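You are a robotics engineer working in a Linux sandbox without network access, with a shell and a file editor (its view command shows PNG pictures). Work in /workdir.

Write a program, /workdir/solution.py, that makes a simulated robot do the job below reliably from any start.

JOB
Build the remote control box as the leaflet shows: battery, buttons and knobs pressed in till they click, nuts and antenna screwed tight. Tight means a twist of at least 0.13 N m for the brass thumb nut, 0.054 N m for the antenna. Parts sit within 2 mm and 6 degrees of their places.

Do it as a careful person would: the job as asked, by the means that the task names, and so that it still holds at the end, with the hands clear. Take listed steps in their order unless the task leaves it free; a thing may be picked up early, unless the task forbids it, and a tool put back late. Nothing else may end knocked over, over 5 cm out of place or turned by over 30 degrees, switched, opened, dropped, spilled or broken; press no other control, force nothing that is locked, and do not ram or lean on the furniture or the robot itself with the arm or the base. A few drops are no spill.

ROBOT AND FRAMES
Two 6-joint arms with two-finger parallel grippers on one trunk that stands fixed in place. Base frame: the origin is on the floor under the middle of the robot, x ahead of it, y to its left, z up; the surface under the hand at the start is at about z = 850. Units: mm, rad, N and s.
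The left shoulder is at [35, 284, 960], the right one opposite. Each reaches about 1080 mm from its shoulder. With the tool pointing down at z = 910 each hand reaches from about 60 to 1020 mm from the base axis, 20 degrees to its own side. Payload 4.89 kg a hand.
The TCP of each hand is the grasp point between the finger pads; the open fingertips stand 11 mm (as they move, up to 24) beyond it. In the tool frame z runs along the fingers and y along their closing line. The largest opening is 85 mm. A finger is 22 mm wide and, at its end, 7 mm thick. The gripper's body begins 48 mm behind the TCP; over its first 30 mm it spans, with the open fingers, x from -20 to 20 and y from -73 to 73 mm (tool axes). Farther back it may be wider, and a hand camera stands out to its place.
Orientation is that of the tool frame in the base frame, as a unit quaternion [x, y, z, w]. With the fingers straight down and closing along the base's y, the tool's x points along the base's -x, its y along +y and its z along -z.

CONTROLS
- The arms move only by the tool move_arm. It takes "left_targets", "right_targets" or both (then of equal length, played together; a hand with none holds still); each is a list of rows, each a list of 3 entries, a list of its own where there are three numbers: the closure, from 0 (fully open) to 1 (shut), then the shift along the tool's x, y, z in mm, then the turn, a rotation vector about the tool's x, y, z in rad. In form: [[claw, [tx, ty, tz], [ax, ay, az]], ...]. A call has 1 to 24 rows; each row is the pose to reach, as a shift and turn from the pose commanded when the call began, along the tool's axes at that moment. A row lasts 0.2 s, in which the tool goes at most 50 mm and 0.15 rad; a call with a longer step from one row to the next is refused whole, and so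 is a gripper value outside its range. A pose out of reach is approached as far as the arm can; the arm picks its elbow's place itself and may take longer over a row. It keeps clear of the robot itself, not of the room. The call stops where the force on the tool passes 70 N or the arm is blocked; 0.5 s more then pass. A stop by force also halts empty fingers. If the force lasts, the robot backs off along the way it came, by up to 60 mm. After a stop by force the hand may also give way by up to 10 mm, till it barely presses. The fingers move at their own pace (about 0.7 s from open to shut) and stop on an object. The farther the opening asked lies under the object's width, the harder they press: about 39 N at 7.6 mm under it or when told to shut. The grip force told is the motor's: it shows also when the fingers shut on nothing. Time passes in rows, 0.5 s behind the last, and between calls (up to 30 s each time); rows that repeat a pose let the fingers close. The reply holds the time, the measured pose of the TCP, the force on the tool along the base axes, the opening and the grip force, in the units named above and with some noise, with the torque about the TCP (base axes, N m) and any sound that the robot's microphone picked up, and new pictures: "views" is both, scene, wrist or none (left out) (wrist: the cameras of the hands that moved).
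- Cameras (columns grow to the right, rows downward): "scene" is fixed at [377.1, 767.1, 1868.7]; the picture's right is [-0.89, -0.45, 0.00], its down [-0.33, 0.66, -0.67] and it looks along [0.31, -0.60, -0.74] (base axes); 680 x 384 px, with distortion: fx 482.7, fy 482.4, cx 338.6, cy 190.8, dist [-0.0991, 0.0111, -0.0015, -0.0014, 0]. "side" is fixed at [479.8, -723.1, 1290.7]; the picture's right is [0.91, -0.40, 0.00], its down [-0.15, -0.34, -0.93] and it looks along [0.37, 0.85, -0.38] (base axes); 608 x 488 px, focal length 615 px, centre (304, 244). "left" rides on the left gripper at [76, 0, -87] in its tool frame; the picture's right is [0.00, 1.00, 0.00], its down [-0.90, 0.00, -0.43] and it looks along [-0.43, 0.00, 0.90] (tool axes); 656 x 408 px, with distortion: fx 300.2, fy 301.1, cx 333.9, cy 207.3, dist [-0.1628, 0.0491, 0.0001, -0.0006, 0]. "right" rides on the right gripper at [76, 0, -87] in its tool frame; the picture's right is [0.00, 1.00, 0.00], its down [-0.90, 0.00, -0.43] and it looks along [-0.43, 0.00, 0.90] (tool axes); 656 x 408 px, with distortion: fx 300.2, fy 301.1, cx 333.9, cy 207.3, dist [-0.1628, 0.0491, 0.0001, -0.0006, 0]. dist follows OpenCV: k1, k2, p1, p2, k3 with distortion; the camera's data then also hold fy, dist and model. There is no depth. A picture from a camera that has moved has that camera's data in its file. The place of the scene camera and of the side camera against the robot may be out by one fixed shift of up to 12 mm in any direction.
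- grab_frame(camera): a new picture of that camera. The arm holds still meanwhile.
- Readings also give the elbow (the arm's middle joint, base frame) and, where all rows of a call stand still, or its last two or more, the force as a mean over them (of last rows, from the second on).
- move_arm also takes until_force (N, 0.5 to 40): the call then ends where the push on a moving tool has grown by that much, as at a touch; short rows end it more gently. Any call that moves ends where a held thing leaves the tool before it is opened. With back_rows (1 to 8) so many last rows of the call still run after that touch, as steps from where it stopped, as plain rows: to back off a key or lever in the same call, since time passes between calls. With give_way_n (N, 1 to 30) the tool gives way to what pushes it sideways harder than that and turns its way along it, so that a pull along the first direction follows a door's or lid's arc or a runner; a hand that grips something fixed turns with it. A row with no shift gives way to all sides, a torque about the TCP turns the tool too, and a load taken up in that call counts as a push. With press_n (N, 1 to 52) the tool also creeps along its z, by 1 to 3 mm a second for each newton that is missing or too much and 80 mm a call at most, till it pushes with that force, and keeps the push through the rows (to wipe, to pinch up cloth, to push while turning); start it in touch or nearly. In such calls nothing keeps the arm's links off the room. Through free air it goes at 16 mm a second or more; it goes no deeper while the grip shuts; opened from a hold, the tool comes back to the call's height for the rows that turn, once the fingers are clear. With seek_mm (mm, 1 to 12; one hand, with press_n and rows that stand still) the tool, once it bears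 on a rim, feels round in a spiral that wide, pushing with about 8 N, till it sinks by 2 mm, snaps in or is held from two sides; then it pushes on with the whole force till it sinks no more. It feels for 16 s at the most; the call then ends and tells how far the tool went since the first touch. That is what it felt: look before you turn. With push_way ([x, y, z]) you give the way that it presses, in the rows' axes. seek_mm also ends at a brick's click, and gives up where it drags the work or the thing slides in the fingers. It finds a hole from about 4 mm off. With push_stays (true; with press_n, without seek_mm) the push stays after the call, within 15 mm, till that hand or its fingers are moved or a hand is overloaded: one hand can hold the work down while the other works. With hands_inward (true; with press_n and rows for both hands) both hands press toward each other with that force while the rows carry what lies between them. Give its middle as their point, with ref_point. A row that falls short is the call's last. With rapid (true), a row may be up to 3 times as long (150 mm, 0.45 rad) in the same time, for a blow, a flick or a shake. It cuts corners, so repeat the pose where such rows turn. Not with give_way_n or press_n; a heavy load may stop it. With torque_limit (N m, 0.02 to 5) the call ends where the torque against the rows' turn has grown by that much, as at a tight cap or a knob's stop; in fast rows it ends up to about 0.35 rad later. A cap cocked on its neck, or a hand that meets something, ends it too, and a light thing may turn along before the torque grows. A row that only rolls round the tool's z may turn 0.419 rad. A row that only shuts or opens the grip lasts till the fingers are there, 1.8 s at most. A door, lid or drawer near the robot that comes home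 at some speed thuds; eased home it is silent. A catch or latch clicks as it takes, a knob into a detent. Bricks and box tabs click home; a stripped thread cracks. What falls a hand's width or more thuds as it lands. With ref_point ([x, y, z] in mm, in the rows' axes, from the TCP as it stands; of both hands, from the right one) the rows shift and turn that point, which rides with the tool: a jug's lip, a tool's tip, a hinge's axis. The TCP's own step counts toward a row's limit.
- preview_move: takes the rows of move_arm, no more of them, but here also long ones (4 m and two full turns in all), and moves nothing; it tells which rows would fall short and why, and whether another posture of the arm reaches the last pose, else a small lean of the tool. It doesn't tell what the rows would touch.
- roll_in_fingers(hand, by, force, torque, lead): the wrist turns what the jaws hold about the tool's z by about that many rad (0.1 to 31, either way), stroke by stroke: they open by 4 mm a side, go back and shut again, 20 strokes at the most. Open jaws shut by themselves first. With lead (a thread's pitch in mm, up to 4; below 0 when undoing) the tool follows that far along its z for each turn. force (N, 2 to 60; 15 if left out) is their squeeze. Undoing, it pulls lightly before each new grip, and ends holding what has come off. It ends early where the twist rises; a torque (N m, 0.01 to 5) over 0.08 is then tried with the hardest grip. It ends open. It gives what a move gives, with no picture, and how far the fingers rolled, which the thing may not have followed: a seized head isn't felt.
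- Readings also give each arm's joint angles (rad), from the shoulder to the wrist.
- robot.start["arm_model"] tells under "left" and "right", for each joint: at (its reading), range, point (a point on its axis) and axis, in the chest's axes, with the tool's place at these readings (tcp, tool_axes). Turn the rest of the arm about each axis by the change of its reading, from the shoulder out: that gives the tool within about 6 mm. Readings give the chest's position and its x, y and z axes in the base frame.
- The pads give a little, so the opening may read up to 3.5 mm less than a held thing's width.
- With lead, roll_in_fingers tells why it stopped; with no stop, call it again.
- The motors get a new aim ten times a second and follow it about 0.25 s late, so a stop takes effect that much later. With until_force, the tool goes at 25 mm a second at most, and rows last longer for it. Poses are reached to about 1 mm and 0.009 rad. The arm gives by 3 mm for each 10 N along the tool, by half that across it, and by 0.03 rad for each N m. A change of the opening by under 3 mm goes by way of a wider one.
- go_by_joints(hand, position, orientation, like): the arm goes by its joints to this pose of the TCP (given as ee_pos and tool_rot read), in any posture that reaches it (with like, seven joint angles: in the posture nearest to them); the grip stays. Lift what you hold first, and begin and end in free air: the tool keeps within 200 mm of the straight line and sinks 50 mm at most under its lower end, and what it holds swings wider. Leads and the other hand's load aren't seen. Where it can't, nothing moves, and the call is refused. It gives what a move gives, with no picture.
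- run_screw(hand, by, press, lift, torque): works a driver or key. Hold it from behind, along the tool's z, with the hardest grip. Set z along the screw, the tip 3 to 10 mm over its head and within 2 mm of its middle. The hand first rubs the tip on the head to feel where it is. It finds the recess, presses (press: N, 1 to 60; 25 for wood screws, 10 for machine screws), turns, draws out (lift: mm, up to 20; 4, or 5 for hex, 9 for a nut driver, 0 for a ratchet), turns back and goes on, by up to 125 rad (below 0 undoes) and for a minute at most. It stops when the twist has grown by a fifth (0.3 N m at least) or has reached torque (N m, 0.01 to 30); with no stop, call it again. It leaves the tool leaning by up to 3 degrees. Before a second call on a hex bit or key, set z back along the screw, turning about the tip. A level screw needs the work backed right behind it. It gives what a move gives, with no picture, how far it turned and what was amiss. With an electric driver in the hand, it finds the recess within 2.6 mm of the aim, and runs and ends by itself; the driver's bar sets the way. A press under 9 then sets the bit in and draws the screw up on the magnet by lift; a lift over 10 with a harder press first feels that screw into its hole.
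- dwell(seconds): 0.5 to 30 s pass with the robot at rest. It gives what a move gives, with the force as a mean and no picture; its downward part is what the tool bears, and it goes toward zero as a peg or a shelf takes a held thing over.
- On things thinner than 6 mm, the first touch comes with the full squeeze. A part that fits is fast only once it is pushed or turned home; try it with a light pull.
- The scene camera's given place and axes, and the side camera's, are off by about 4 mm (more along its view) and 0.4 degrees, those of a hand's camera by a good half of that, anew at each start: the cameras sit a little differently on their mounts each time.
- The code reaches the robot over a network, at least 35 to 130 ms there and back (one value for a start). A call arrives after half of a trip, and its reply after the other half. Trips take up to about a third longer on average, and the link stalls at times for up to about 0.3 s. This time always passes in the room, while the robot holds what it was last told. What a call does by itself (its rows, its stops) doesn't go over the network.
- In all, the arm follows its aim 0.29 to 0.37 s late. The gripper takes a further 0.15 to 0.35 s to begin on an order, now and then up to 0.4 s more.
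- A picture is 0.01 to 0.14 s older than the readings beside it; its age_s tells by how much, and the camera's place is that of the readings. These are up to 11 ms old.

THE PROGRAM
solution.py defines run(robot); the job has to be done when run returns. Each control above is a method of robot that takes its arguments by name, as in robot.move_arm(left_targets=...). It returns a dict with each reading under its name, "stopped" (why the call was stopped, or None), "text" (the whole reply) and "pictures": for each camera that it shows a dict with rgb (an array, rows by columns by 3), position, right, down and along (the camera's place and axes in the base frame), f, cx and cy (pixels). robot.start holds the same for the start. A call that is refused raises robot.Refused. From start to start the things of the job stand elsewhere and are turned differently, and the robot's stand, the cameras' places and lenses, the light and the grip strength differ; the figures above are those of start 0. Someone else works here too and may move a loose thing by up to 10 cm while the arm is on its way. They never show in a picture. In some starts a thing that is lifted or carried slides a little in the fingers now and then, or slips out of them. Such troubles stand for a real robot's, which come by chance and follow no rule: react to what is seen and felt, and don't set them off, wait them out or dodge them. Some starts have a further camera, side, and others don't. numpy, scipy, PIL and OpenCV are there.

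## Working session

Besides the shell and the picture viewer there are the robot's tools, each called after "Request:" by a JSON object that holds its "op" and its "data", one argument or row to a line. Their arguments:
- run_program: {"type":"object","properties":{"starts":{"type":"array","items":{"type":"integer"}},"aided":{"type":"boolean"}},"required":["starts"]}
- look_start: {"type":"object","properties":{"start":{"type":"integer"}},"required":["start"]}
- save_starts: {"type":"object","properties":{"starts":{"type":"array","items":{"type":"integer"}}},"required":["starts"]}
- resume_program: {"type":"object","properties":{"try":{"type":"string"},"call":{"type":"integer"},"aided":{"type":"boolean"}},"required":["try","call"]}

Start 0 reads:
clock: 0.0
left_ee_pos: [524.5, 197.8, 1159.7]
left_tool_rot: [0.0, 1.0, 0.0, 0.0]
left_contact_force: [0.3, 0.0, -0.2]
left_ft_torque: [-0.01, -0.01, 0.0]
left_finger_gap: 85.6
left_finger_force: 0.1
left_joint angles: [0.183, 0.012, 0.0, 1.515, 1.529, 1.571, 0.183]
left_elbow: [64.2, 412.0, 1382.2]
right_ee_pos: [510.8, -231.4, 1195.0]
right_tool_rot: [0.0, 1.0, 0.0, 0.0]
right_contact_force: [0.7, -0.5, -0.8]
right_ft_torque: [-0.01, -0.02, -0.02]
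right_finger_gap: 85.3
right_finger_force: 0.0
right_joint angles: [0.119, -0.044, 0.0, 1.48, 1.436, 1.571, 0.119]
right_elbow: [42.5, -414.6, 1384.2]
chest position: [0.0, -0.0, 959.9]
chest axes: [[1.0, -0.0002, 0.0], [0.0002, 1.0, 0.0], [0.0, 0.0, 1.0]]
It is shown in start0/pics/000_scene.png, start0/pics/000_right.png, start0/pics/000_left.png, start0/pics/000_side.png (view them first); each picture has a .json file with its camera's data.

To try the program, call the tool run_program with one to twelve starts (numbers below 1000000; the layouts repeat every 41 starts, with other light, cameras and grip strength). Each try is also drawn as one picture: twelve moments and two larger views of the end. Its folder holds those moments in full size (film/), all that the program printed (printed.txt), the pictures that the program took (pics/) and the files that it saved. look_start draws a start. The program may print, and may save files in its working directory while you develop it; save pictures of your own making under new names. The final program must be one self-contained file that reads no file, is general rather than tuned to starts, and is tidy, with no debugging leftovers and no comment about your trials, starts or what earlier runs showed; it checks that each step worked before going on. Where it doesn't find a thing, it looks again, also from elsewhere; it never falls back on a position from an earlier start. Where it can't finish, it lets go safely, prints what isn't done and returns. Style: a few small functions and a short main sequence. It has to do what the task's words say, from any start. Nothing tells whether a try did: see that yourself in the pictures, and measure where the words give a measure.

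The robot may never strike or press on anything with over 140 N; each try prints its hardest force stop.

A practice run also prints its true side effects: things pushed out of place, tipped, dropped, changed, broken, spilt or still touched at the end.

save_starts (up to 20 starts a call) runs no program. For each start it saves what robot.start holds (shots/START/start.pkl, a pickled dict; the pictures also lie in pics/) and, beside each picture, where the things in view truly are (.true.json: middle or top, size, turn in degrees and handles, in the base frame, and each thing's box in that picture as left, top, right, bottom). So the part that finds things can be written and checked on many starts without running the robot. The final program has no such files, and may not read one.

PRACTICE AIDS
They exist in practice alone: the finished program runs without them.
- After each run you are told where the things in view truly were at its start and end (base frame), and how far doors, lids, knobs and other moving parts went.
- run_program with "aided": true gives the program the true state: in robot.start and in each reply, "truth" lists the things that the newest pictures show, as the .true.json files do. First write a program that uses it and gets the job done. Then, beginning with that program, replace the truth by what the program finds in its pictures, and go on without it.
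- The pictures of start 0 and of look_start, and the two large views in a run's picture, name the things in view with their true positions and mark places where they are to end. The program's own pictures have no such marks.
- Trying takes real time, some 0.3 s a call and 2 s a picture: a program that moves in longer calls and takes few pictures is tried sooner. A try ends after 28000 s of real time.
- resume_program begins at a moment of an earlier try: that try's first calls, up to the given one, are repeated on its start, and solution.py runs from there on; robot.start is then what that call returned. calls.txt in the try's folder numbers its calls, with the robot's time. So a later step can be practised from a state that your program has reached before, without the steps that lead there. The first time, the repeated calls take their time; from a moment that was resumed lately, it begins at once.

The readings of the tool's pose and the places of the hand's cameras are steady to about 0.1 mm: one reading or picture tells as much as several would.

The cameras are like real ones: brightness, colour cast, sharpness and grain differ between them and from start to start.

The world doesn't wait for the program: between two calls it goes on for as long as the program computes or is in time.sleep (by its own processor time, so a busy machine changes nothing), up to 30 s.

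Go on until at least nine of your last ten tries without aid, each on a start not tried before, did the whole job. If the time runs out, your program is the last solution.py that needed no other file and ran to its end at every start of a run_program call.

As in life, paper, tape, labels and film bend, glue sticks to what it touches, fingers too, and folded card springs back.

```bash
cd /workdir; ls -laR . | head -50; cat start0/pics/*.json; nproc; free -g; python3 -c "import cv2,scipy,numpy,sys; print(cv2.__version__,scipy.__version__,numpy.__version__,sys.version)"
```

```text
.:
total 16
drwxr-xr-x  4 agent agent 4096 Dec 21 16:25 .
drwxr-xr-x 22 root  root  4096 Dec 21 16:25 ..
drwxr-xr-x  2 agent agent 4096 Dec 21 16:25 pics
drwxr-xr-x  3 agent agent 4096 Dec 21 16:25 start0

./pics:
total 8
drwxr-xr-x 2 agent agent 4096 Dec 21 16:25 .
drwxr-xr-x 4 agent agent 4096 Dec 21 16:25 ..

./start0:
total 12
drwxr-xr-x 3 agent agent 4096 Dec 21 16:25 .
drwxr-xr-x 4 agent agent 4096 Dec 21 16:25 ..
drwxr-xr-x 2 agent agent 4096 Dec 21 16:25 pics

./start0/pics:
total 1460
drwxr-xr-x 2 agent agent   4096 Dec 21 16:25 .
drwxr-xr-x 3 agent agent   4096 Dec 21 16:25 ..
-rw-r--r-- 1 agent agent    274 Jan  1  1970 000_left.json
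-rw-r--r-- 1 agent agent 319411 Jan  1  1970 000_left.png
-rw-r--r-- 1 agent agent    275 Jan  1  1970 000_right.json
-rw-r--r-- 1 agent agent 329753 Jan  1  1970 000_right.png
-rw-r--r-- 1 agent agent    277 Jan  1  1970 000_scene.json
-rw-r--r-- 1 agent agent 381766 Jan  1  1970 000_scene.png
-rw-r--r-- 1 agent agent    195 Jan  1  1970 000_side.json
-rw-r--r-- 1 agent agent 430579 Jan  1  1970 000_side.png
{"position": [449.4, 197.6, 1246.1], "right": [0.0007, 1.0, -0.0007], "down": [0.9024, -0.0004, 0.4309], "along": [0.4309, -0.0009, -0.9024], "f": 300.2, "cx": 333.9, "cy": 207.3, "fy": 301.1, "dist": [-0.1628, 0.0491, 0.0001, -0.0006, 0], "model": "radial", "age_s": 0.037}{"position": [435.7, -231.8, 1281.9], "right": [0.0007, 1.0, -0.0008], "down": [0.9026, -0.0002, 0.4306], "along": [0.4306, -0.0009, -0.9026], "f": 300.2, "cx": 333.9, "cy": 207.3, "fy": 301.1, "dist": [-0.1628, 0.0491, 0.0001, -0.0006, 0], "model": "radial", "age_s": 0.017}{"position": [377.1, 767.1, 1868.7], "right": [-0.8918, -0.4524, 0.0], "down": [-0.3339, 0.6582, -0.6747], "along": [0.3053, -0.6017, -0.7381], "f": 482.7, "cx": 338.6, "cy": 190.8, "fy": 482.4, "dist": [-0.0991, 0.0111, -0.0015, -0.0014, 0], "model": "radial", "age_s": 0.108}{"position": [479.8, -723.1, 1290.7], "right": [0.9148, -0.4039, 0.0], "down": [-0.1515, -0.3431, -0.927], "along": [0.3744, 0.848, -0.3751], "f": 615.1, "cx": 304.0, "cy": 244.0, "age_s": 0.087}2
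               total        used        free      shared  buff/cache   available
Mem:               3           0           3           0           0           3
Swap:              0           0           0
4.12.0 1.16.1 2.3.5 3.13.15 (main, Aug  5 2026, 12:25:43) [GCC 15.3.0]
```

View /workdir/start0/pics/000_scene.png

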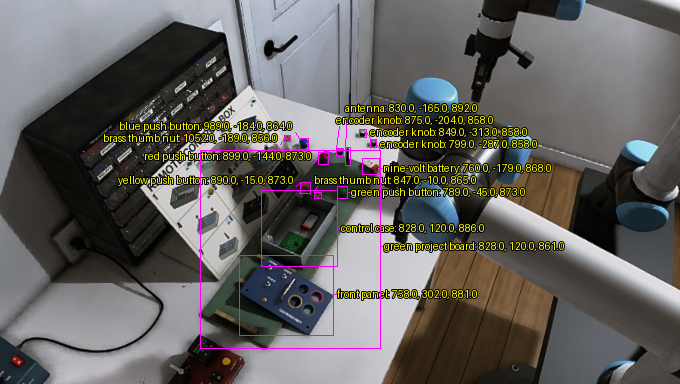

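View /workdir/start0/pics/000_right.png

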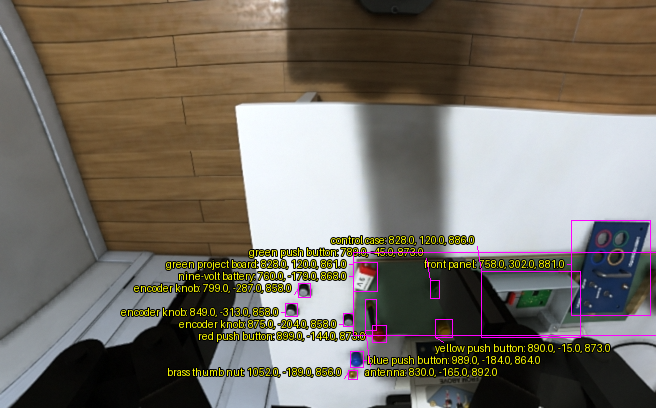

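View /workdir/start0/pics/000_left.png

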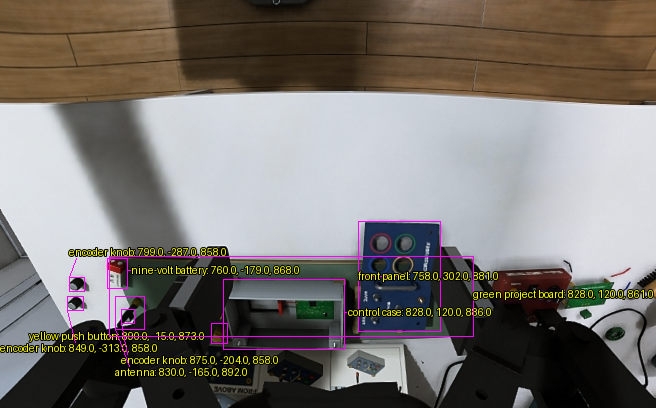

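View /workdir/start0/pics/000_side.png

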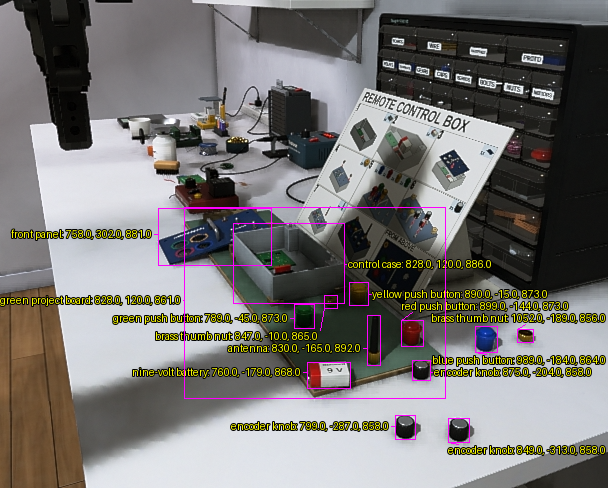

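Request:
{"op": "save_starts", "data": {
  "starts": [0,1,2,3,4,5,6,7,8,9,10,11,12,13,14,15,16,17,18,19]
}}

```text
shots/0: start.pkl, pics/000_scene.true.json, pics/000_right.true.json, pics/000_left.true.json, pics/000_side.true.json
shots/1: start.pkl, pics/000_scene.true.json, pics/000_right.true.json, pics/000_left.true.json, pics/000_side.true.json
shots/2: start.pkl, pics/000_scene.true.json, pics/000_right.true.json, pics/000_left.true.json, pics/000_side.true.json
shots/3: start.pkl, pics/000_scene.true.json, pics/000_right.true.json, pics/000_left.true.json, pics/000_side.true.json
shots/4: start.pkl, pics/000_scene.true.json, pics/000_right.true.json, pics/000_left.true.json, pics/000_side.true.json
shots/5: start.pkl, pics/000_scene.true.json, pics/000_right.true.json, pics/000_left.true.json, pics/000_side.true.json
shots/6: start.pkl, pics/000_scene.true.json, pics/000_right.true.json, pics/000_left.true.json, pics/000_side.true.json
shots/7: start.pkl, pics/000_scene.true.json, pics/000_right.true.json, pics/000_left.true.json, pics/000_side.true.json
shots/8: start.pkl, pics/000_scene.true.json, pics/000_right.true.json, pics/000_left.true.json, pics/000_side.true.json
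shots/9: start.pkl, pics/000_scene.true.json, pics/000_right.true.json, pics/000_left.true.json, pics/000_side.true.json
shots/10: start.pkl, pics/000_scene.true.json, pics/000_right.true.json, pics/000_left.true.json, pics/000_side.true.json
shots/11: start.pkl, pics/000_scene.true.json, pics/000_right.true.json, pics/000_left.true.json, pics/000_side.true.json
shots/12: start.pkl, pics/000_scene.true.json, pics/000_right.true.json, pics/000_left.true.json, pics/000_side.true.json
shots/13: start.pkl, pics/000_scene.true.json, pics/000_right.true.json, pics/000_left.true.json, pics/000_side.true.json
shots/14: start.pkl, pics/000_scene.true.json, pics/000_right.true.json, pics/000_left.true.json, pics/000_side.true.json
shots/15: start.pkl, pics/000_scene.true.json, pics/000_right.true.json, pics/000_left.true.json, pics/000_side.true.json
shots/16: start.pkl, pics/000_scene.true.json, pics/000_right.true.json, pics/000_left.true.json, pics/000_side.true.json
shots/17: start.pkl, pics/000_scene.true.json, pics/000_right.true.json, pics/000_left.true.json, pics/000_side.true.json
shots/18: start.pkl, pics/000_scene.true.json, pics/000_right.true.json, pics/000_left.true.json, pics/000_side.true.json
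shots/19: start.pkl, pics/000_scene.true.json, pics/000_right.true.json, pics/000_left.true.json, pics/000_side.true.json
```

Request:
{"op": "look_start", "data": {
  "start": 1
}}

```text
clock: 0.0
left_ee_pos: [575.4, 163.1, 1122.3]
left_tool_rot: [0.0, 1.0, 0.0, 0.0]
left_contact_force: [0.3, 0.0, 0.5]
left_ft_torque: [0.02, -0.03, 0.05]
left_finger_gap: 85.2
left_finger_force: 0.1
left_joint angles: [0.227, 0.161, 0.0, 1.449, 1.609, 1.571, 0.227]
left_elbow: [126.0, 399.4, 1380.1]
right_ee_pos: [621.2, -461.7, 1158.3]
right_tool_rot: [0.0, 1.0, 0.0, 0.0]
right_contact_force: [-0.6, 0.7, -0.2]
right_ft_torque: [-0.03, 0.02, 0.02]
right_finger_gap: 85.1
right_finger_force: 0.1
right_joint angles: [-0.314, 0.129, 0.0, 1.393, 1.522, 1.571, -0.314]
right_elbow: [112.3, -432.5, 1381.8]
chest position: [-0.1, 0.3, 959.9]
chest axes: [[1.0, 0.0, 0.0], [0.0, 1.0, 0.0], [0.0, 0.0, 1.0]]
pictures: runs/002_start1/pics/000_scene.png, runs/002_start1/pics/000_right.png, runs/002_start1/pics/000_left.png, runs/002_start1/pics/000_side.png
```

```bash
cd /workdir; ls shots/0 shots/0/pics; cat shots/0/pics/000_side.true.json; echo; python3 -c "
import pickle
d=pickle.load(open('shots/0/start.pkl','rb'))
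for k,v in d.items():
    if k=='pictures':
        for c,p in v.items(): print(c,{a:(b if a!='rgb' else b.shape) for a,b in p.items()})
    else: print(k,':',v)
"
```

```text
shots/0:
pics
start.pkl

shots/0/pics:
000_left.json
000_left.png
000_left.true.json
000_right.json
000_right.png
000_right.true.json
000_scene.json
000_scene.png
000_scene.true.json
000_side.json
000_side.png
000_side.true.json
{"time_s": 0.0, "things": [{"name": "front panel", "centre": [758.0, 302.0, 881.0], "size": [190.0, 116.0, 39.0], "yaw": -2.0, "tilt": 12, "foot_top_z": [841.0, 921.0], "box": [158, 208, 271, 265]}, {"name": "nine-volt battery", "centre": [760.0, -179.0, 868.0], "size": [48.0, 26.0, 18.0], "yaw": -19.0, "tilt": 0, "foot_top_z": [859.0, 876.0], "box": [307, 362, 350, 388]}, {"name": "brass thumb nut", "centre": [1052.0, -189.0, 856.0], "size": [20.0, 20.0, 12.0], "yaw": 122.0, "tilt": 0, "foot_top_z": [850.0, 862.0], "box": [517, 329, 533, 342]}, {"name": "brass thumb nut", "centre": [847.0, -10.0, 865.0], "size": [20.0, 20.0, 12.0], "yaw": -79.0, "tilt": 0, "foot_top_z": [859.0, 871.0], "box": [324, 295, 337, 308]}, {"name": "green push button", "centre": [789.0, -45.0, 873.0], "size": [28.0, 28.0, 28.0], "yaw": -4.0, "tilt": 0, "foot_top_z": [859.0, 887.0], "box": [294, 304, 314, 328]}, {"name": "yellow push button", "centre": [890.0, -15.0, 873.0], "size": [28.0, 28.0, 28.0], "yaw": -90.0, "tilt": 0, "foot_top_z": [859.0, 887.0], "box": [349, 282, 368, 305]}, {"name": "red push button", "centre": [899.0, -144.0, 873.0], "size": [28.0, 28.0, 28.0], "yaw": -165.0, "tilt": 0, "foot_top_z": [859.0, 887.0], "box": [401, 320, 423, 346]}, {"name": "blue push button", "centre": [989.0, -184.0, 864.0], "size": [28.0, 28.0, 28.0], "yaw": 25.0, "tilt": 0, "foot_top_z": [850.0, 878.0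], "box": [475, 326, 497, 352]}, {"name": "encoder knob", "centre": [849.0, -313.0, 858.0], "size": [20.0, 20.0, 16.0], "yaw": 49.0, "tilt": 0, "foot_top_z": [850.0, 866.0], "box": [448, 418, 469, 442]}, {"name": "encoder knob", "centre": [799.0, -287.0, 858.0], "size": [20.0, 20.0, 16.0], "yaw": 163.0, "tilt": 0, "foot_top_z": [850.0, 866.0], "box": [395, 415, 415, 439]}, {"name": "encoder knob", "centre": [875.0, -204.0, 858.0], "size": [20.0, 20.0, 16.0], "yaw": -4.0, "tilt": 0, "foot_top_z": [850.0, 866.0], "box": [412, 360, 430, 380]}, {"name": "antenna", "centre": [830.0, -165.0, 892.0], "size": [15.0, 15.0, 65.0], "yaw": -90.0, "tilt": 0, "foot_top_z": [859.0, 924.0], "box": [367, 315, 380, 365]}, {"name": "control case", "centre": [828.0, 120.0, 886.0], "size": [190.0, 116.0, 54.0], "yaw": -90.0, "tilt": 0, "foot_top_z": [859.0, 913.0], "box": [233, 223, 344, 303]}, {"name": "green project board", "centre": [828.0, 120.0, 861.0], "size": [624.0, 184.0, 23.0], "yaw": -90.0, "tilt": 0, "foot_top_z": [850.0, 873.0], "box": [184, 207, 445, 398]}]}
stopped : None
text : clock: 0.0
left_ee_pos: [524.5, 197.8, 1159.7]
left_tool_rot: [0.0, 1.0, 0.0, 0.0]
left_contact_force: [0.3, 0.0, -0.2]
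left_ft_torque: [-0.01, -0.01, 0.0]
left_finger_gap: 85.6
left_finger_force: 0.1
left_joint angles: [0.183, 0.012, 0.0, 1.515, 1.529, 1.571, 0.183]
left_elbow: [64.2, 412.0, 1382.2]
right_ee_pos: [510.8, -231.4, 1195.0]
right_tool_rot: [0.0, 1.0, 0.0, 0.0]
right_contact_force: [0.7, -0.5, -0.8]
right_ft_torque: [-0.01, -0.02, -0.02]
right_finger_gap: 85.3
right_finger_force: 0.0
right_joint angles: [0.119, -0.044, 0.0, 1.48, 1.436, 1.571, 0.119]
right_elbow: [42.5, -414.6, 1384.2]
chest position: [0.0, -0.0, 959.9]
chest axes: [[1.0, -0.0002, 0.0], [0.0002, 1.0, 0.0], [0.0, 0.0, 1.0]]
clock : 0.0
left_ee_pos : [524.5, 197.8, 1159.7]
left_tool_rot : [0.0, 1.0, 0.0, 0.0]
left_contact_force : [0.3, 0.0, -0.2]
left_ft_torque : [-0.01, -0.01, 0.0]
left_finger_gap : 85.6
left_finger_force : 0.1
left_joint angles : [0.183, 0.012, 0.0, 1.515, 1.529, 1.571, 0.183]
left_elbow : [64.2, 412.0, 1382.2]
right_ee_pos : [510.8, -231.4, 1195.0]
right_tool_rot : [0.0, 1.0, 0.0, 0.0]
right_contact_force : [0.7, -0.5, -0.8]
right_ft_torque : [-0.01, -0.02, -0.02]
right_finger_gap : 85.3
right_finger_force : 0.0
right_joint angles : [0.119, -0.044, 0.0, 1.48, 1.436, 1.571, 0.119]
right_elbow : [42.5, -414.6, 1384.2]
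chest position : [0.0, -0.0, 959.9]
chest axes : [[1.0, -0.0002, 0.0], [0.0002, 1.0, 0.0], [0.0, 0.0, 1.0]]
scene {'position': array([ 377.1,  767.1, 1868.7]), 'right': array([-0.8918, -0.4524,  0.    ]), 'down': array([-0.3339,  0.6582, -0.6747]), 'along': array([ 0.3053, -0.6017, -0.7381]), 'f': 482.7, 'cx': 338.6, 'cy': 190.8, 'fy': 482.4, 'dist': array([-0.0991,  0.0111, -0.0015, -0.0014,  0.    ]), 'model': 'radial', 'age_s': 0.108, 'rgb': (384, 680, 3)}
right {'position': array([ 435.7, -231.8, 1281.9]), 'right': array([ 7.e-04,  1.e+00, -8.e-04]), 'down': array([ 9.026e-01, -2.000e-04,  4.306e-01]), 'along': array([ 4.306e-01, -9.000e-04, -9.026e-01]), 'f': 300.2, 'cx': 333.9, 'cy': 207.3, 'fy': 301.1, 'dist': array([-1.628e-01,  4.910e-02,  1.000e-04, -6.000e-04,  0.000e+00]), 'model': 'radial', 'age_s': 0.017, 'rgb': (408, 656, 3)}
left {'position': array([ 449.4,  197.6, 1246.1]), 'right': array([ 7.e-04,  1.e+00, -7.e-04]), 'down': array([ 9.024e-01, -4.000e-04,  4.309e-01]), 'along': array([ 4.309e-01, -9.000e-04, -9.024e-01]), 'f': 300.2, 'cx': 333.9, 'cy': 207.3, 'fy': 301.1, 'dist': array([-1.628e-01,  4.910e-02,  1.000e-04, -6.000e-04,  0.000e+00]), 'model': 'radial', 'age_s': 0.037, 'rgb': (408, 656, 3)}
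side {'position': array([ 479.8, -723.1, 1290.7]), 'right': array([ 0.9148, -0.4039,  0.    ]), 'down': array([-0.1515, -0.3431, -0.927 ]), 'along': array([ 0.3744,  0.848 , -0.3751]), 'f': 615.1, 'cx': 304.0, 'cy': 244.0, 'age_s': 0.087, 'rgb': (488, 608, 3)}
arm_model : {'left': {'at': [0.18274, 0.01292, 0.0, 1.51529, 1.52821, 1.5708, 0.18256], 'range': [[-2.96706, 2.96706], [-1.65806, 1.95477], [0.0, 0.0], [0.03491, 2.86234], [-1.15192, 4.76475], [-2.96706, 2.96706], [-3.05433, 3.05433]], 'point': [[60.0, 420.0, 0.0], [34.9, 284.3, 0.0], [34.9, 284.3, 0.0], [64.1, 412.1, 425.0], [449.2, 340.9, 441.7], [426.2, 216.1, 441.7], [524.5, 197.9, 341.7]], 'axis': [[0.0, 0.0, -1.0], [0.1817, 0.9833, 0.0], [0.0, 0.0, 0.0], [0.1817, 0.9833, 0.0], [-0.1817, -0.9833, 0.0], [0.9833, -0.1817, 0.0001], [-0.0001, 0.0001, 1.0]], 'slides': [False, False, False, False, False, False, False], 'tcp': [524.5, 197.9, 199.6], 'tool_axes': [[-1.0, 0.0003, -0.0001], [0.0003, 1.0, -0.0001], [0.0001, -0.0001, -1.0]]}, 'right': {'at': [0.11886, -0.04398, 0.0, 1.48056, 1.43658, 1.5708, 0.11886], 'range': [[-2.96706, 2.96706], [-1.65806, 1.95477], [0.0, 0.0], [0.03491, 2.86234], [-1.15192, 4.76475], [-2.96706, 2.96706], [-3.05433, 3.05433]], 'point': [[60.0, -420.0, 0.0], [43.7, -283.0, 0.0], [43.7, -283.0, 0.0], [40.6, -415.3, 424.6], [426.4, -369.2, 477.0], [411.3, -243.1, 477.0], [510.6, -231.3, 377.1]], 'axis': [[0.0, 0.0, 1.0], [-0.1185, 0.993, 0.0], [0.0, 0.0, 0.0], [-0.1185, 0.993, 0.0], [0.1185, -0.993, 0.0], [-0.993, -0.1185, 0.0], [0.0, 0.0001, -1.0]], 'slides': [False, False, False, False, False, False, False], 'tcp': [510.6, -231.3, 235.0], 'tool_axes': [[-1.0, 0.0002, 0.0], [0.0002, 1.0, 0.0001], [0.0, 0.0001, -1.0]]}}
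```

View /workdir/runs/002_start1/pics/000_side.png

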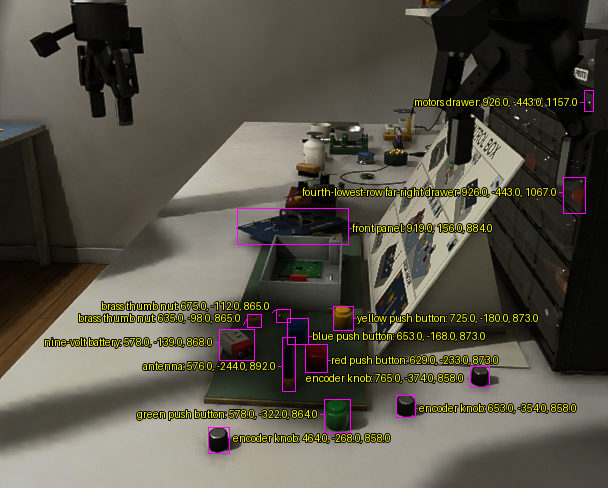

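```bash
cd /workdir; cat > tab.py <<'E'
import json,glob,sys,pickle
for s in map(int,sys.argv[1:]):
    T={}
    for f in glob.glob(f'shots/{s}/pics/*.true.json'):
        for t in json.load(open(f))['things']:
            T[(t['name'],tuple(t['centre']))]=t
    d=pickle.load(open(f'shots/{s}/start.pkl','rb'))
    print('==',s,'L',d['left_ee_pos'],'R',d['right_ee_pos'],list(d['pictures']),d['pictures']['left']['rgb'].shape,d['pictures']['left']['f'])
    print('; '.join(f"{t['name'].replace(' push button','').replace('brass thumb ','').replace('encoder ','').replace('nine-volt ','')} {[int(x) for x in t['centre']]} y{int(t['yaw'])}"+(f" t{t['tilt']}" if t['tilt'] else '') for k,t in sorted(T.items()) if 'drawer' not in t['name']))
E
python3 tab.py $(seq 0 19)
```

```text
== 0 L [524.5, 197.8, 1159.7] R [510.8, -231.4, 1195.0] ['scene', 'right', 'left', 'side'] (408, 656, 3) 300.2
antenna [830, -165, 892] y-90; blue [989, -184, 864] y25; nut [847, -10, 865] y-79; nut [1052, -189, 856] y122; control case [828, 120, 886] y-90; knob [799, -287, 858] y163; knob [849, -313, 858] y49; knob [875, -204, 858] y-4; front panel [758, 302, 881] y-2 t12; green project board [828, 120, 861] y-90; green [789, -45, 873] y-4; battery [760, -179, 868] y-19; red [899, -144, 873] y-165; yellow [890, -15, 873] y-90
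== 1 L [575.4, 163.1, 1122.3] R [621.2, -461.7, 1158.3] ['scene', 'right', 'left', 'side'] (408, 656, 3) 300.2
antenna [576, -244, 892] y-135; blue [653, -168, 873] y88; nut [635, -98, 865] y-135; nut [675, -112, 865] y105; breadboard [934, -409, 1195] y-141; knob [464, -268, 858] y-129; knob [653, -354, 858] y49; knob [765, -374, 858] y-109; front panel [919, 156, 884] y-179; green [578, -322, 864] y144; battery [578, -139, 868] y83; red [629, -233, 873] y-2; yellow [725, -180, 873] y-135
== 2 L [472.9, 33.5, 1179.6] R [614.2, -433.7, 1125.3] ['scene', 'right', 'left', 'side'] (408, 656, 3) 300.2
antenna [541, -279, 892] y-135; blue [614, -281, 873] y-19; nut [559, -317, 865] y-162; nut [698, -424, 856] y-117; breadboard [899, -445, 1195] y-141; knob [480, -378, 858] y-10; knob [621, -194, 867] y91; knob [647, -362, 858] y-164; front panel [878, 113, 884] y-20; green [678, -203, 873] y-53; battery [508, -228, 868] y-131; red [632, -436, 864] y11; yellow [564, -161, 873] y36
== 3 L [473.8, 22.2, 1163.8] R [496.9, -448.9, 1109.2] ['scene', 'right', 'left', 'side'] (408, 656, 3) 300.2
antenna [541, -279, 892] y-135; blue [551, -369, 863] y-12 t83; nut [600, -133, 865] y-135; nut [677, -188, 865] y56; breadboard [899, -444, 1195] y-141; knob [428, -310, 858] y108; knob [464, -335, 858] y-116; knob [719, -443, 858] y-142; front panel [890, 72, 884] y-135; green [664, -350, 864] y91; battery [554, -225, 868] y121; red [503, -373, 864] y-46; yellow [570, -469, 864] y82
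== 4 L [447.8, 156.1, 1201.2] R [512.9, -225.6, 1200.6] ['scene', 'right', 'left', 'side'] (408, 656, 3) 300.2
antenna [612, -138, 892] y-135; blue [495, -142, 864] y-80; nut [528, -193, 856] y67; nut [718, -222, 856] y176; knob [676, -229, 860] y-148 t86; knob [693, -289, 858] y83; knob [714, -138, 867] y161; front panel [928, 272, 882] y-159 t10; green [570, -218, 864] y142; battery [578, -86, 868] y-131; red [632, -28, 873] y-47; yellow [736, -87, 873] y93
== 5 L [530.2, 182.1, 1149.4] R [564.1, -314.9, 1173.5] ['scene', 'right', 'left', 'side'] (408, 656, 3) 300.2Traceback (most recent call last):
  File "/workdir/tab.py", line 9, in <module>
    print('; '.join(f"{t['name'].replace(' push button','').replace('brass thumb ','').replace('encoder ','').replace('nine-volt ','')} {[int(x) for x in t['centre']]} y{int(t['yaw'])}"+(f" t{t['tilt']}" if t['tilt'] else '') for k,t in sorted(T.items()) if 'drawer' not in t['name']))
          ~~~~~~~~~^^^^^^^^^^^^^^^^^^^^^^^^^^^^^^^^^^^^^^^^^^^^^^^^^^^^^^^^^^^^^^^^^^^^^^^^^^^^^^^^^^^^^^^^^^^^^^^^^^^^^^^^^^^^^^^^^^^^^^^^^^^^^^^^^^^^^^^^^^^^^^^^^^^^^^^^^^^^^^^^^^^^^^^^^^^^^^^^^^^^^^^^^^^^^^^^^^^^^^^^^^^^^^^^^^^^^^^^^^^^^^^^^^^^^^^^^^^^^^^^^^^^^^^^^^^^^^^^^^^^^^^^^
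  File "/workdir/tab.py", line 9, in <genexpr>
    print('; '.join(f"{t['name'].replace(' push button','').replace('brass thumb ','').replace('encoder ','').replace('nine-volt ','')} {[int(x) for x in t['centre']]} y{int(t['yaw'])}"+(f" t{t['tilt']}" if t['tilt'] else '') for k,t in sorted(T.items()) if 'drawer' not in t['name']))
                                                                                                                                                                              ~^^^^^^^
KeyError: 'yaw'
```

Request:
{"op": "save_starts", "data": {
  "starts": [20,21,22,23,24,25,26,27,28,29,30,31,32,33,34,35,36,37,38,39]
}}

```text
shots/20: start.pkl, pics/000_scene.true.json, pics/000_right.true.json, pics/000_left.true.json, pics/000_side.true.json
shots/21: start.pkl, pics/000_scene.true.json, pics/000_right.true.json, pics/000_left.true.json, pics/000_side.true.json
shots/22: start.pkl, pics/000_scene.true.json, pics/000_right.true.json, pics/000_left.true.json, pics/000_side.true.json
shots/23: start.pkl, pics/000_scene.true.json, pics/000_right.true.json, pics/000_left.true.json, pics/000_side.true.json
shots/24: start.pkl, pics/000_scene.true.json, pics/000_right.true.json, pics/000_left.true.json, pics/000_side.true.json
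shots/25: start.pkl, pics/000_scene.true.json, pics/000_right.true.json, pics/000_left.true.json, pics/000_side.true.json
shots/26: start.pkl, pics/000_scene.true.json, pics/000_right.true.json, pics/000_left.true.json, pics/000_side.true.json
shots/27: start.pkl, pics/000_scene.true.json, pics/000_right.true.json, pics/000_left.true.json, pics/000_side.true.json
shots/28: start.pkl, pics/000_scene.true.json, pics/000_right.true.json, pics/000_left.true.json, pics/000_side.true.json
shots/29: start.pkl, pics/000_scene.true.json, pics/000_right.true.json, pics/000_left.true.json, pics/000_side.true.json
shots/30: start.pkl, pics/000_scene.true.json, pics/000_right.true.json, pics/000_left.true.json, pics/000_side.true.json
shots/31: start.pkl, pics/000_scene.true.json, pics/000_right.true.json, pics/000_left.true.json, pics/000_side.true.json
shots/32: start.pkl, pics/000_scene.true.json, pics/000_right.true.json, pics/000_left.true.json, pics/000_side.true.json
shots/33: start.pkl, pics/000_scene.true.json, pics/000_right.true.json, pics/000_left.true.json, pics/000_side.true.json
shots/34: start.pkl, pics/000_scene.true.json, pics/000_right.true.json, pics/000_left.true.json, pics/000_side.true.json
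shots/35: start.pkl, pics/000_scene.true.json, pics/000_right.true.json, pics/000_left.true.json, pics/000_side.true.json
shots/36: start.pkl, pics/000_scene.true.json, pics/000_right.true.json, pics/000_left.true.json, pics/000_side.true.json
shots/37: start.pkl, pics/000_scene.true.json, pics/000_right.true.json, pics/000_left.true.json, pics/000_side.true.json
shots/38: start.pkl, pics/000_scene.true.json, pics/000_right.true.json, pics/000_left.true.json, pics/000_side.true.json
shots/39: start.pkl, pics/000_scene.true.json, pics/000_right.true.json, pics/000_left.true.json, pics/000_side.true.json
```

```bash
cd /workdir; cat > tab.py <<'E'
import json,glob,sys,pickle
KEEP=['button','nut','knob','battery','antenna','panel','case','project']
def truth(s):
    T={}
    for f in glob.glob(f'shots/{s}/pics/*.true.json'):
        for t in json.load(open(f))['things']:
            if 'centre' in t: T[(t['name'],tuple(t['centre']))]=t
    return T
if __name__=='__main__':
  for s in map(int,sys.argv[1:]):
    T=truth(s)
    d=pickle.load(open(f'shots/{s}/start.pkl','rb'))
    print('==',s,'L',[int(v) for v in d['left_ee_pos']],'R',[int(v) for v in d['right_ee_pos']],'side' in d['pictures'])
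    print('; '.join(f"{t['name'].replace(' push button','').replace('brass thumb ','').replace('encoder ','').replace('nine-volt ','').replace('green project ','').replace('front ','').replace('control ','')} {','.join(str(int(x)) for x in t['centre'])}"+(f" y{int(t['yaw'])}" if any(k in t['name'] for k in ['panel','case','project','batt','anten']) else '')+(f" t{t['tilt']}" if t.get('tilt') else '') for k,t in sorted(T.items()) if any(k in t['name'] for k in KEEP)))
E
python3 tab.py $(seq 5 39); cat shots/1/pics/000_side.true.json | head -c 3000
```

```text
== 5 L [530, 182, 1149] R [564, -314, 1173] True
antenna 647,-173,892 y-135; blue 627,-312,864; nut 689,-343,856; nut 751,-327,856; knob 544,-191,858; knob 627,-211,858; knob 758,-214,860 t86; panel 996,178,884 y-135; green 705,-165,873; battery 622,-97,868 y73; red 776,-262,864; yellow 778,-113,873
== 6 L [472, 45, 1180] R [502, -394, 1185] True
antenna 576,-315,892 y-135; blue 652,-413,863 t83; nut 478,-341,856; nut 532,-342,856; knob 607,-351,867; knob 641,-323,867; knob 666,-467,858; panel 925,37,884 y-135; green 535,-444,864; battery 543,-263,868 y-131; red 702,-213,873; yellow 593,-232,873
== 7 L [464, 94, 1161] R [531, -350, 1129] True
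antenna 541,-279,892 y-135; blue 583,-322,873; nut 530,-349,856; nut 723,-403,856; knob 467,-363,858; knob 611,-164,867; knob 698,-223,867; panel 890,72,884 y-135; green 654,-249,873; battery 546,-185,868 y-106; red 483,-245,873; yellow 641,-447,864
== 8 L [540, 148, 1112] R [494, -264, 1107] True
antenna 612,-279,892 y-135; blue 582,-306,864; nut 651,-175,865; nut 769,-406,856; case 812,-76,886 y-135; knob 655,-239,867; knob 667,-392,858; knob 698,-335,862 t27; panel 916,136,881 y-100 t8; board 812,-76,861 y-135; green 689,-286,873; battery 533,-256,864 y-30 t25; red 725,-251,873; yellow 561,-402,864
== 9 L [565, 260, 1161] R [560, -276, 1121] True
antenna 612,-138,892 y-135; blue 535,-121,864; nut 565,-226,856; nut 670,-9,865; knob 625,-56,867; knob 635,-269,858; knob 744,-44,867; panel 964,248,884 y137; green 548,-179,864; battery 578,-86,868 y-131; red 692,-125,873; yellow 682,-324,864
== 10 L [570, 228, 1108] R [546, -334, 1135] True
antenna 730,-165,892 y-90; battery pack 741,512,896 y-90; blue 809,-170,873; nut 696,-293,856; nut 896,-116,856; case 728,120,886 y-90; knob 662,-9,867; knob 728,-65,867; knob 769,-227,858; panel 669,331,883 y179 t8; board 728,120,861 y-90; green 770,-88,873; battery 676,-65,868 y-35; red 812,-281,864; sweep button 687,508,883; yellow 790,-15,873
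== 11 L [468, 69, 1165] R [548, -368, 1213] True
antenna 612,-350,892 y-135; blue 564,-405,864; nut 643,-223,865; nut 716,-411,856; knob 680,-346,867; knob 714,-544,858; knob 728,-324,867; panel 964,33,884 y110; green 633,-454,863 t83; battery 518,-345,859 y-97; red 665,-187,873; yellow 742,-450,864
== 12 L [463, 101, 1176] R [473, -300, 1123] True
antenna 647,-173,892 y-135; blue 658,-300,864; nut 624,-211,856; nut 687,-134,865; knob 656,-103,867; knob 671,-57,867; knob 754,-240,858; panel 937,218,882 y139 t11; green 728,-164,873; battery 715,-12,868 y-45; red 803,-295,864; yellow 581,-264,864
== 13 L [527, 188, 1140] R [500, -252, 1147] True
antenna 780,-215,892 y-90; blue 814,-160,873; nut 718,-70,865; nut 813,-58,865; case 778,70,886 y-90; knob 724,-269,858; knob 834,-102,867; knob 881,-307,858; panel 712,261,882 y-163 t11; board 778,70,861 y-90; green 1048,-220,864; battery 715,-175,868 y-98; red 805,-296,864; sweep button 737,458,883; yellow 757,-71,873
== 14 L [523, 199, 1203] R [510, -230, 1177] True
antenna 647,-173,892 y-135; blue 721,-89,873; nut 641,-112,865; nut 690,-124,865; knob 630,-211,858; knob 720,-162,867; knob 982,70,867; panel 957,236,881 y-55 t10; green 789,-308,864; battery 550,-204,859 y86; red 736,-344,864; yellow 692,-49,873
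== 15 L [471, 46, 1120] R [597, -520, 1106] True
antenna 576,-315,892 y-135; blue 726,-463,864; nut 497,-351,856; nut 591,-377,859 t50; knob 551,-342,862 t25; knob 652,-424,858; knob 677,-360,858; panel 885,88,883 y121 t12; green 627,-196,873; battery 540,-279,868 y-37; red 636,-256,873; yellow 725,-251,873
== 16 L [466, 84, 1173] R [481, -286, 1113] True
antenna 576,-244,892 y-135; blue 497,-259,864; nut 588,-162,865; nut 629,-123,865; knob 623,-184,867; knob 644,-227,867; knob 665,-415,858; panel 918,143,884 y179; green 529,-301,864; battery 631,-278,868 y-50; red 703,-213,873; yellow 700,-309,864
== 17 L [463, 101, 1160] R [630, -465, 1108] True
antenna 576,-244,892 y-135; blue 589,-341,863 t83; nut 536,-280,856; nut 549,-192,865; knob 597,-405,858; knob 655,-141,867; knob 703,-348,858; panel 925,108,884 y-135; green 630,-182,873; battery 470,-281,859 y-129; red 689,-216,873; yellow 725,-180,873
== 18 L [541, 145, 1157] R [487, -417, 1209] True
antenna 541,-279,892 y-135; blue 481,-359,864; nut 541,-189,865; nut 648,-191,865; case 741,-76,886 y-135; knob 422,-340,858; knob 569,-359,858; knob 643,-372,858; panel 861,141,882 y70 t8; board 741,-76,861 y-135; green 693,-428,864; battery 508,-228,868 y-131; red 575,-230,873; yellow 666,-237,873
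== 19 L [538, 156, 1115] R [527, -190, 1201] True
antenna 612,-138,892 y-135; blue 578,-79,873; nut 687,-138,865; nut 718,-44,865; case 812,65,886 y-135; knob 535,-114,858; knob 686,-83,867; knob 739,-225,858; panel 943,251,884 y-151; board 812,65,861 y-135; green 630,-10,873; battery 581,-252,859 y136; red 697,-226,863 t83; yellow 760,-74,873
== 20 L [561, 229, 1176] R [461, -110, 1180] True
antenna 647,-103,892 y-135; blue 692,7,873; nut 669,-267,856; nut 707,61,865; case 847,100,886 y-135; knob 522,-121,858; knob 578,-186,858; knob 780,-172,858; panel 992,288,884 y152; green 738,-79,873; battery 725,-278,859 y-146; red 783,-52,873; yellow 611,-124,864
== 21 L [538, 153, 1176] R [502, -247, 1186] True
antenna 780,-215,892 y-90; blue 838,-336,864; nut 804,-284,856; nut 878,-188,858 t19; case 778,70,886 y-90; knob 714,-147,867; knob 922,-170,858; knob 966,-193,858; panel 778,280,884 y-90; board 778,70,861 y-90; green 845,-264,863 t83; battery 720,-202,868 y-86; red 792,-114,873; yellow 840,-65,873
== 22 L [525, 196, 1184] R [531, -313, 1143] True
antenna 680,-215,892 y-90; battery pack 691,462,896 y-90; blue 902,-193,864; nut 618,-70,865; nut 640,-318,856; case 678,70,886 y-90; knob 599,-264,860 t90; knob 654,-61,867; knob 768,-295,858; panel 678,280,884 y-90; board 678,70,861 y-90; green 613,-112,873; battery 628,-180,868 y10; red 850,-188,864; sweep button 637,458,883; yellow 717,-115,873
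== 23 L [522, 202, 1177] R [505, -242, 1194] True
antenna 647,-173,892 y-135; blue 729,-345,864; nut 763,-150,865; nut 796,-107,865; knob 614,-129,867; knob 648,-274,858; knob 723,-47,867; panel 986,185,884 y38; green 553,-161,864; battery 773,-290,859 y136; red 613,-240,864; yellow 680,-74,873
== 24 L [544, 133, 1133] R [579, -503, 1178] True
antenna 612,-279,892 y-135; blue 773,-409,864; nut 651,-221,865; nut 670,-133,865; knob 508,-300,858; knob 650,-437,858; knob 663,-176,867; panel 960,72,884 y-135; green 663,-290,873; battery 583,-414,859 y-47; red 724,-369,864; yellow 726,-252,873
== 25 L [514, 222, 1176] R [521, -205, 1152] True
antenna 780,-215,892 y-90; blue 775,-65,873; nut 718,-70,865; nut 866,-273,856; case 778,70,886 y-90; knob 748,-281,858; knob 778,-165,867; knob 778,-115,867; panel 752,284,883 y166 t4; board 778,70,861 y-90; green 840,-165,873; battery 712,-141,868 y-45; red 927,-187,864; yellow 840,-65,873
== 26 L [528, 186, 1165] R [571, -229, 1146] True
antenna 647,-173,892 y-135; blue 610,-285,864; nut 706,-27,865; nut 804,-124,865; knob 548,-177,858; knob 655,-112,867; knob 716,-101,867; panel 996,178,884 y-135; green 798,-290,864; battery 586,-219,859 y31; red 746,-163,873; yellow 689,-227,873
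== 27 L [540, 148, 1156] R [500, -340, 1179] True
antenna 682,-279,892 y-135; blue 665,-236,873; nut 764,-138,865; nut 771,-406,856; knob 663,-386,858; knob 716,-324,867; knob 765,-222,867; panel 1031,72,884 y-135; green 791,-260,873; battery 585,-325,859 y-95; red 828,-210,873; yellow 834,-392,864
== 28 L [470, 57, 1134] R [591, -389, 1129] True
antenna 612,-279,892 y-135; blue 559,-389,864; nut 663,-245,865; nut 738,-194,865; knob 665,-332,867; knob 692,-281,867; knob 703,-399,858; panel 960,72,884 y-135; green 585,-317,864; battery 578,-228,868 y-131; red 755,-421,864; yellow 485,-296,864
== 29 L [550, 105, 1130] R [481, -287, 1187] True
antenna 647,-315,892 y-135; blue 767,-220,873; nut 725,-183,865; nut 731,-291,865; knob 657,-464,858; knob 658,-387,858; knob 685,-351,867; panel 959,89,882 y-170 t9; green 570,-398,864; battery 778,-425,859 y-119; red 628,-237,873; yellow 796,-251,873
== 30 L [460, 111, 1163] R [554, -392, 1129] True
antenna 612,-138,892 y-135; blue 597,-283,864; nut 673,-226,856; nut 727,-249,856; knob 539,-173,858; knob 625,-72,867; knob 716,-30,867; panel 960,214,884 y-135; green 672,-93,873; battery 539,-105,867 y39 t21; red 692,-316,864; yellow 733,-78,873
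== 31 L [520, 208, 1210] R [555, -366, 1122] True
antenna 647,-173,892 y-135; blue 689,-216,873; nut 706,-27,865; nut 783,-348,856; knob 540,-184,858; knob 623,-271,858; knob 827,-327,858; panel 984,196,884 y172; green 574,-172,863 t83; battery 740,-83,868 y141; red 668,-121,873; yellow 727,-162,873
== 32 L [467, 78, 1181] R [530, -363, 1163] True
antenna 647,-315,892 y-135; blue 677,-463,864; nut 685,-309,865; nut 820,-472,856; knob 576,-356,858; knob 634,-279,867; knob 718,-179,867; panel 966,77,884 y-146; green 741,-278,873; battery 760,-397,859 y-144; red 532,-385,864; yellow 796,-251,873
== 33 L [546, 124, 1122] R [481, -286, 1141] True
antenna 580,-215,892 y-90; battery pack 591,462,896 y-90; blue 747,-298,864; nut 511,-101,865; nut 809,-228,856; case 578,70,886 y-90; knob 516,-274,858; knob 624,-164,867; knob 650,-59,867; panel 578,280,884 y-90; board 578,70,861 y-90; green 654,-322,864; battery 520,-202,868 y-86; red 721,-176,864; yellow 584,-118,873
== 34 L [469, 65, 1157] R [632, -418, 1109] True
antenna 576,-244,892 y-135; blue 597,-279,873; nut 622,-197,865; nut 715,-204,865; knob 566,-392,858; knob 626,-340,858; knob 715,-331,858; panel 925,108,884 y-135; green 456,-327,864; battery 622,-95,868 y58; red 660,-231,873; yellow 658,-146,873
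== 35 L [540, 149, 1113] R [573, -285, 1158] True
antenna 576,-244,892 y-135; blue 509,-326,864; nut 596,-136,865; nut 635,-97,865; case 776,-41,886 y-135; knob 508,-203,867; knob 646,-172,867; knob 682,-398,858; panel 892,172,882 y136 t5; green 608,-294,873; battery 549,-167,868 y3; red 659,-276,873; yellow 695,-148,873
== 36 L [470, 55, 1177] R [562, -449, 1149] True
antenna 576,-244,892 y-135; blue 474,-284,864; nut 499,-223,856; nut 635,-97,865; knob 639,-395,858; knob 700,-175,867; knob 731,-374,858; panel 925,108,884 y-135; green 636,-220,873; battery 556,-198,868 y152; red 558,-307,863 t83; yellow 615,-354,864
== 37 L [462, 103, 1201] R [484, -346, 1186] True
antenna 612,-208,892 y-135; blue 637,-84,873; nut 515,-217,856; nut 779,-336,856; knob 562,-239,858; knob 591,-147,867; knob 735,-182,867; panel 947,164,884 y-122; green 689,-216,873; battery 617,-270,864 y176 t13; red 573,-324,864; yellow 760,-145,873
== 38 L [534, 169, 1155] R [603, -355, 1123] True
antenna 647,-244,892 y-135; blue 836,-350,864; nut 692,-173,865; nut 750,-437,856; knob 631,-281,858; knob 670,-214,867; knob 672,-299,867; panel 996,108,884 y-135; green 601,-334,864; battery 589,-234,866 y17 t15; red 760,-216,873; yellow 795,-180,873
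== 39 L [536, 164, 1177] R [509, -234, 1139] True
antenna 680,-215,892 y-90; blue 659,-62,873; nut 617,-193,865; nut 721,-104,865; case 678,70,886 y-90; knob 672,-299,858; knob 684,-114,867; knob 840,-190,858; panel 651,314,884 y32; board 678,70,861 y-90; green 603,-70,873; battery 876,-247,859 y106; red 603,-284,864; sweep button 637,458,883; yellow 692,-180,873
{"time_s": 0.0, "things": [{"name": "front panel", "centre": [919.0, 156.0, 884.0], "size": [190.0, 116.0, 39.0], "yaw": -179.0, "tilt": 0, "foot_top_z": [864.0, 903.0], "box": [237, 208, 348, 244]}, {"name": "nine-volt battery", "centre": [578.0, -139.0, 868.0], "size": [48.0, 26.0, 18.0], "yaw": 83.0, "tilt": 0, "foot_top_z": [859.0, 876.0], "box": [219, 329, 254, 360]}, {"name": "brass thumb nut", "centre": [635.0, -98.0, 865.0], "size": [20.0, 20.0, 12.0], "yaw": -135.0, "tilt": 0, "foot_top_z": [859.0, 871.0], "box": [247, 314, 261, 327]}, {"name": "brass thumb nut", "centre": [675.0, -112.0, 865.0], "size": [20.0, 20.0, 12.0], "yaw": 105.0, "tilt": 0, "foot_top_z": [859.0, 871.0], "box": [276, 309, 290, 322]}, {"name": "green push button", "centre": [578.0, -322.0, 864.0], "size": [28.0, 28.0, 28.0], "yaw": 144.0, "tilt": 0, "foot_top_z": [850.0, 878.0], "box": [324, 399, 350, 432]}, {"name": "yellow push button", "centre": [725.0, -180.0, 873.0], "size": [28.0, 28.0, 28.0], "yaw": -135.0, "tilt": 0, "foot_top_z": [859.0, 887.0], "box": [333, 306, 353, 330]}, {"name": "red push button", "centre": [629.0, -233.0, 873.0], "size": [28.0, 28.0, 28.0], "yaw": -2.0, "tilt": 0, "foot_top_z": [859.0, 887.0], "box": [305, 344, 327, 372]}, {"name": "blue push button", "centre": [653.0, -168.0, 873.0], "size": [28.0, 28.0, 28.0], "yaw": 88.0, "tilt": 0, "foot_top_z": [859.0, 887.0], "box": [287, 318, 308, 344]}, {"name":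 "encoder knob", "centre": [765.0, -374.0, 858.0], "size": [20.0, 20.0, 16.0], "yaw": -109.0, "tilt": 0, "foot_top_z": [850.0, 866.0], "box": [470, 366, 489, 387]}, {"name": "encoder knob", "centre": [653.0, -354.0, 858.0], "size": [20.0, 20.0, 16.0], "yaw": 49.0, "tilt": 0, "foot_top_z": [850.0, 866.0], "box": [396, 395, 415, 417]}, {"name": "encoder knob", "centre": [464.0, -268.0, 858.0], "size": [20.0, 20.0, 16.0], "yaw": -129.0, "tilt": 0, "foot_top_z": [850.0, 866.0], "box": [208, 427, 229, 453]}, {"name": "antenna", "centre": [576.0, -244.0, 892.0], "size": [15.0, 15.0, 65.0], "yaw": -135.0, "tilt": 0, "foot_top_z": [859.0, 924.0], "box": [282, 337, 295, 391]}, {"name": "motors drawer", "centre": [926.0, -443.0, 1157.0], "handles": [[871.0, -389.0, 1174.0]], "moves": "slides", "axis": [-0.71, 0.71, 0.0], "now": 0.0, "shut_open": [0.0, 118.0], "box": [584, 90, 593, 111]}, {"name": "fifth-lowest-row far-right drawer", "centre": [923.0, -441.0, 1112.0], "handles": [[869.0, -386.0, 1129.0]], "moves": "slides", "axis": [-0.71, 0.71, 0.0], "now": 4.0, "shut_open": [0.0, 118.0]}, {"name": "fourth-lowest-row far-right drawer", "centre": [926.0, -443.0, 1067.0], "handles": [[871.0, -389.0, 1084.0]], "moves": "slides", "axis": [-0.71, 0.71, 0.0], "now": 0.0, "shut_open": [0.0, 118.0], "box": [563, 177, 585, 213]}, {"name": "breadboard", "centre": [934.0, -409.0, 1195.0], "size": [46.0, 35.0, 8.0], "yaw": -141.0, "tilt": 0, "foot_top_z": [1191.0, 1199.0]}]}
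```

```bash
cd /workdir; mkdir -p v; cat > vw.py <<'E'
import cv2,sys,numpy as np
def crop(f,x0,y0,x1,y1,k,out,g=1.0):
    im=cv2.imread(f)[y0:y1,x0:x1]
    if g!=1: im=(255*(im/255.)**g).astype(np.uint8)
    cv2.imwrite(out,cv2.resize(im,None,fx=k,fy=k,interpolation=cv2.INTER_CUBIC))
if __name__=='__main__':
    a=sys.argv
    crop(a[1],*map(int,a[2:6]),float(a[6]),a[7],float(a[8]) if len(a)>8 else 1)
E
python3 - <<'E'
import pickle,cv2
for s in (0,21,33,8):
    d=pickle.load(open(f'/workdir/shots/{s}/start.pkl','rb'))
    for c,p in d['pictures'].items(): cv2.imwrite(f'/workdir/v/s{s}_{c}.png',p['rgb'][:,:,::-1])
E
python3 vw.py v/s0_side.png 150 70 560 460 3 v/a.png 0.7; python3 vw.py v/s21_side.png 0 0 608 488 2 v/b.png 0.7
```

```text
(no output)
```

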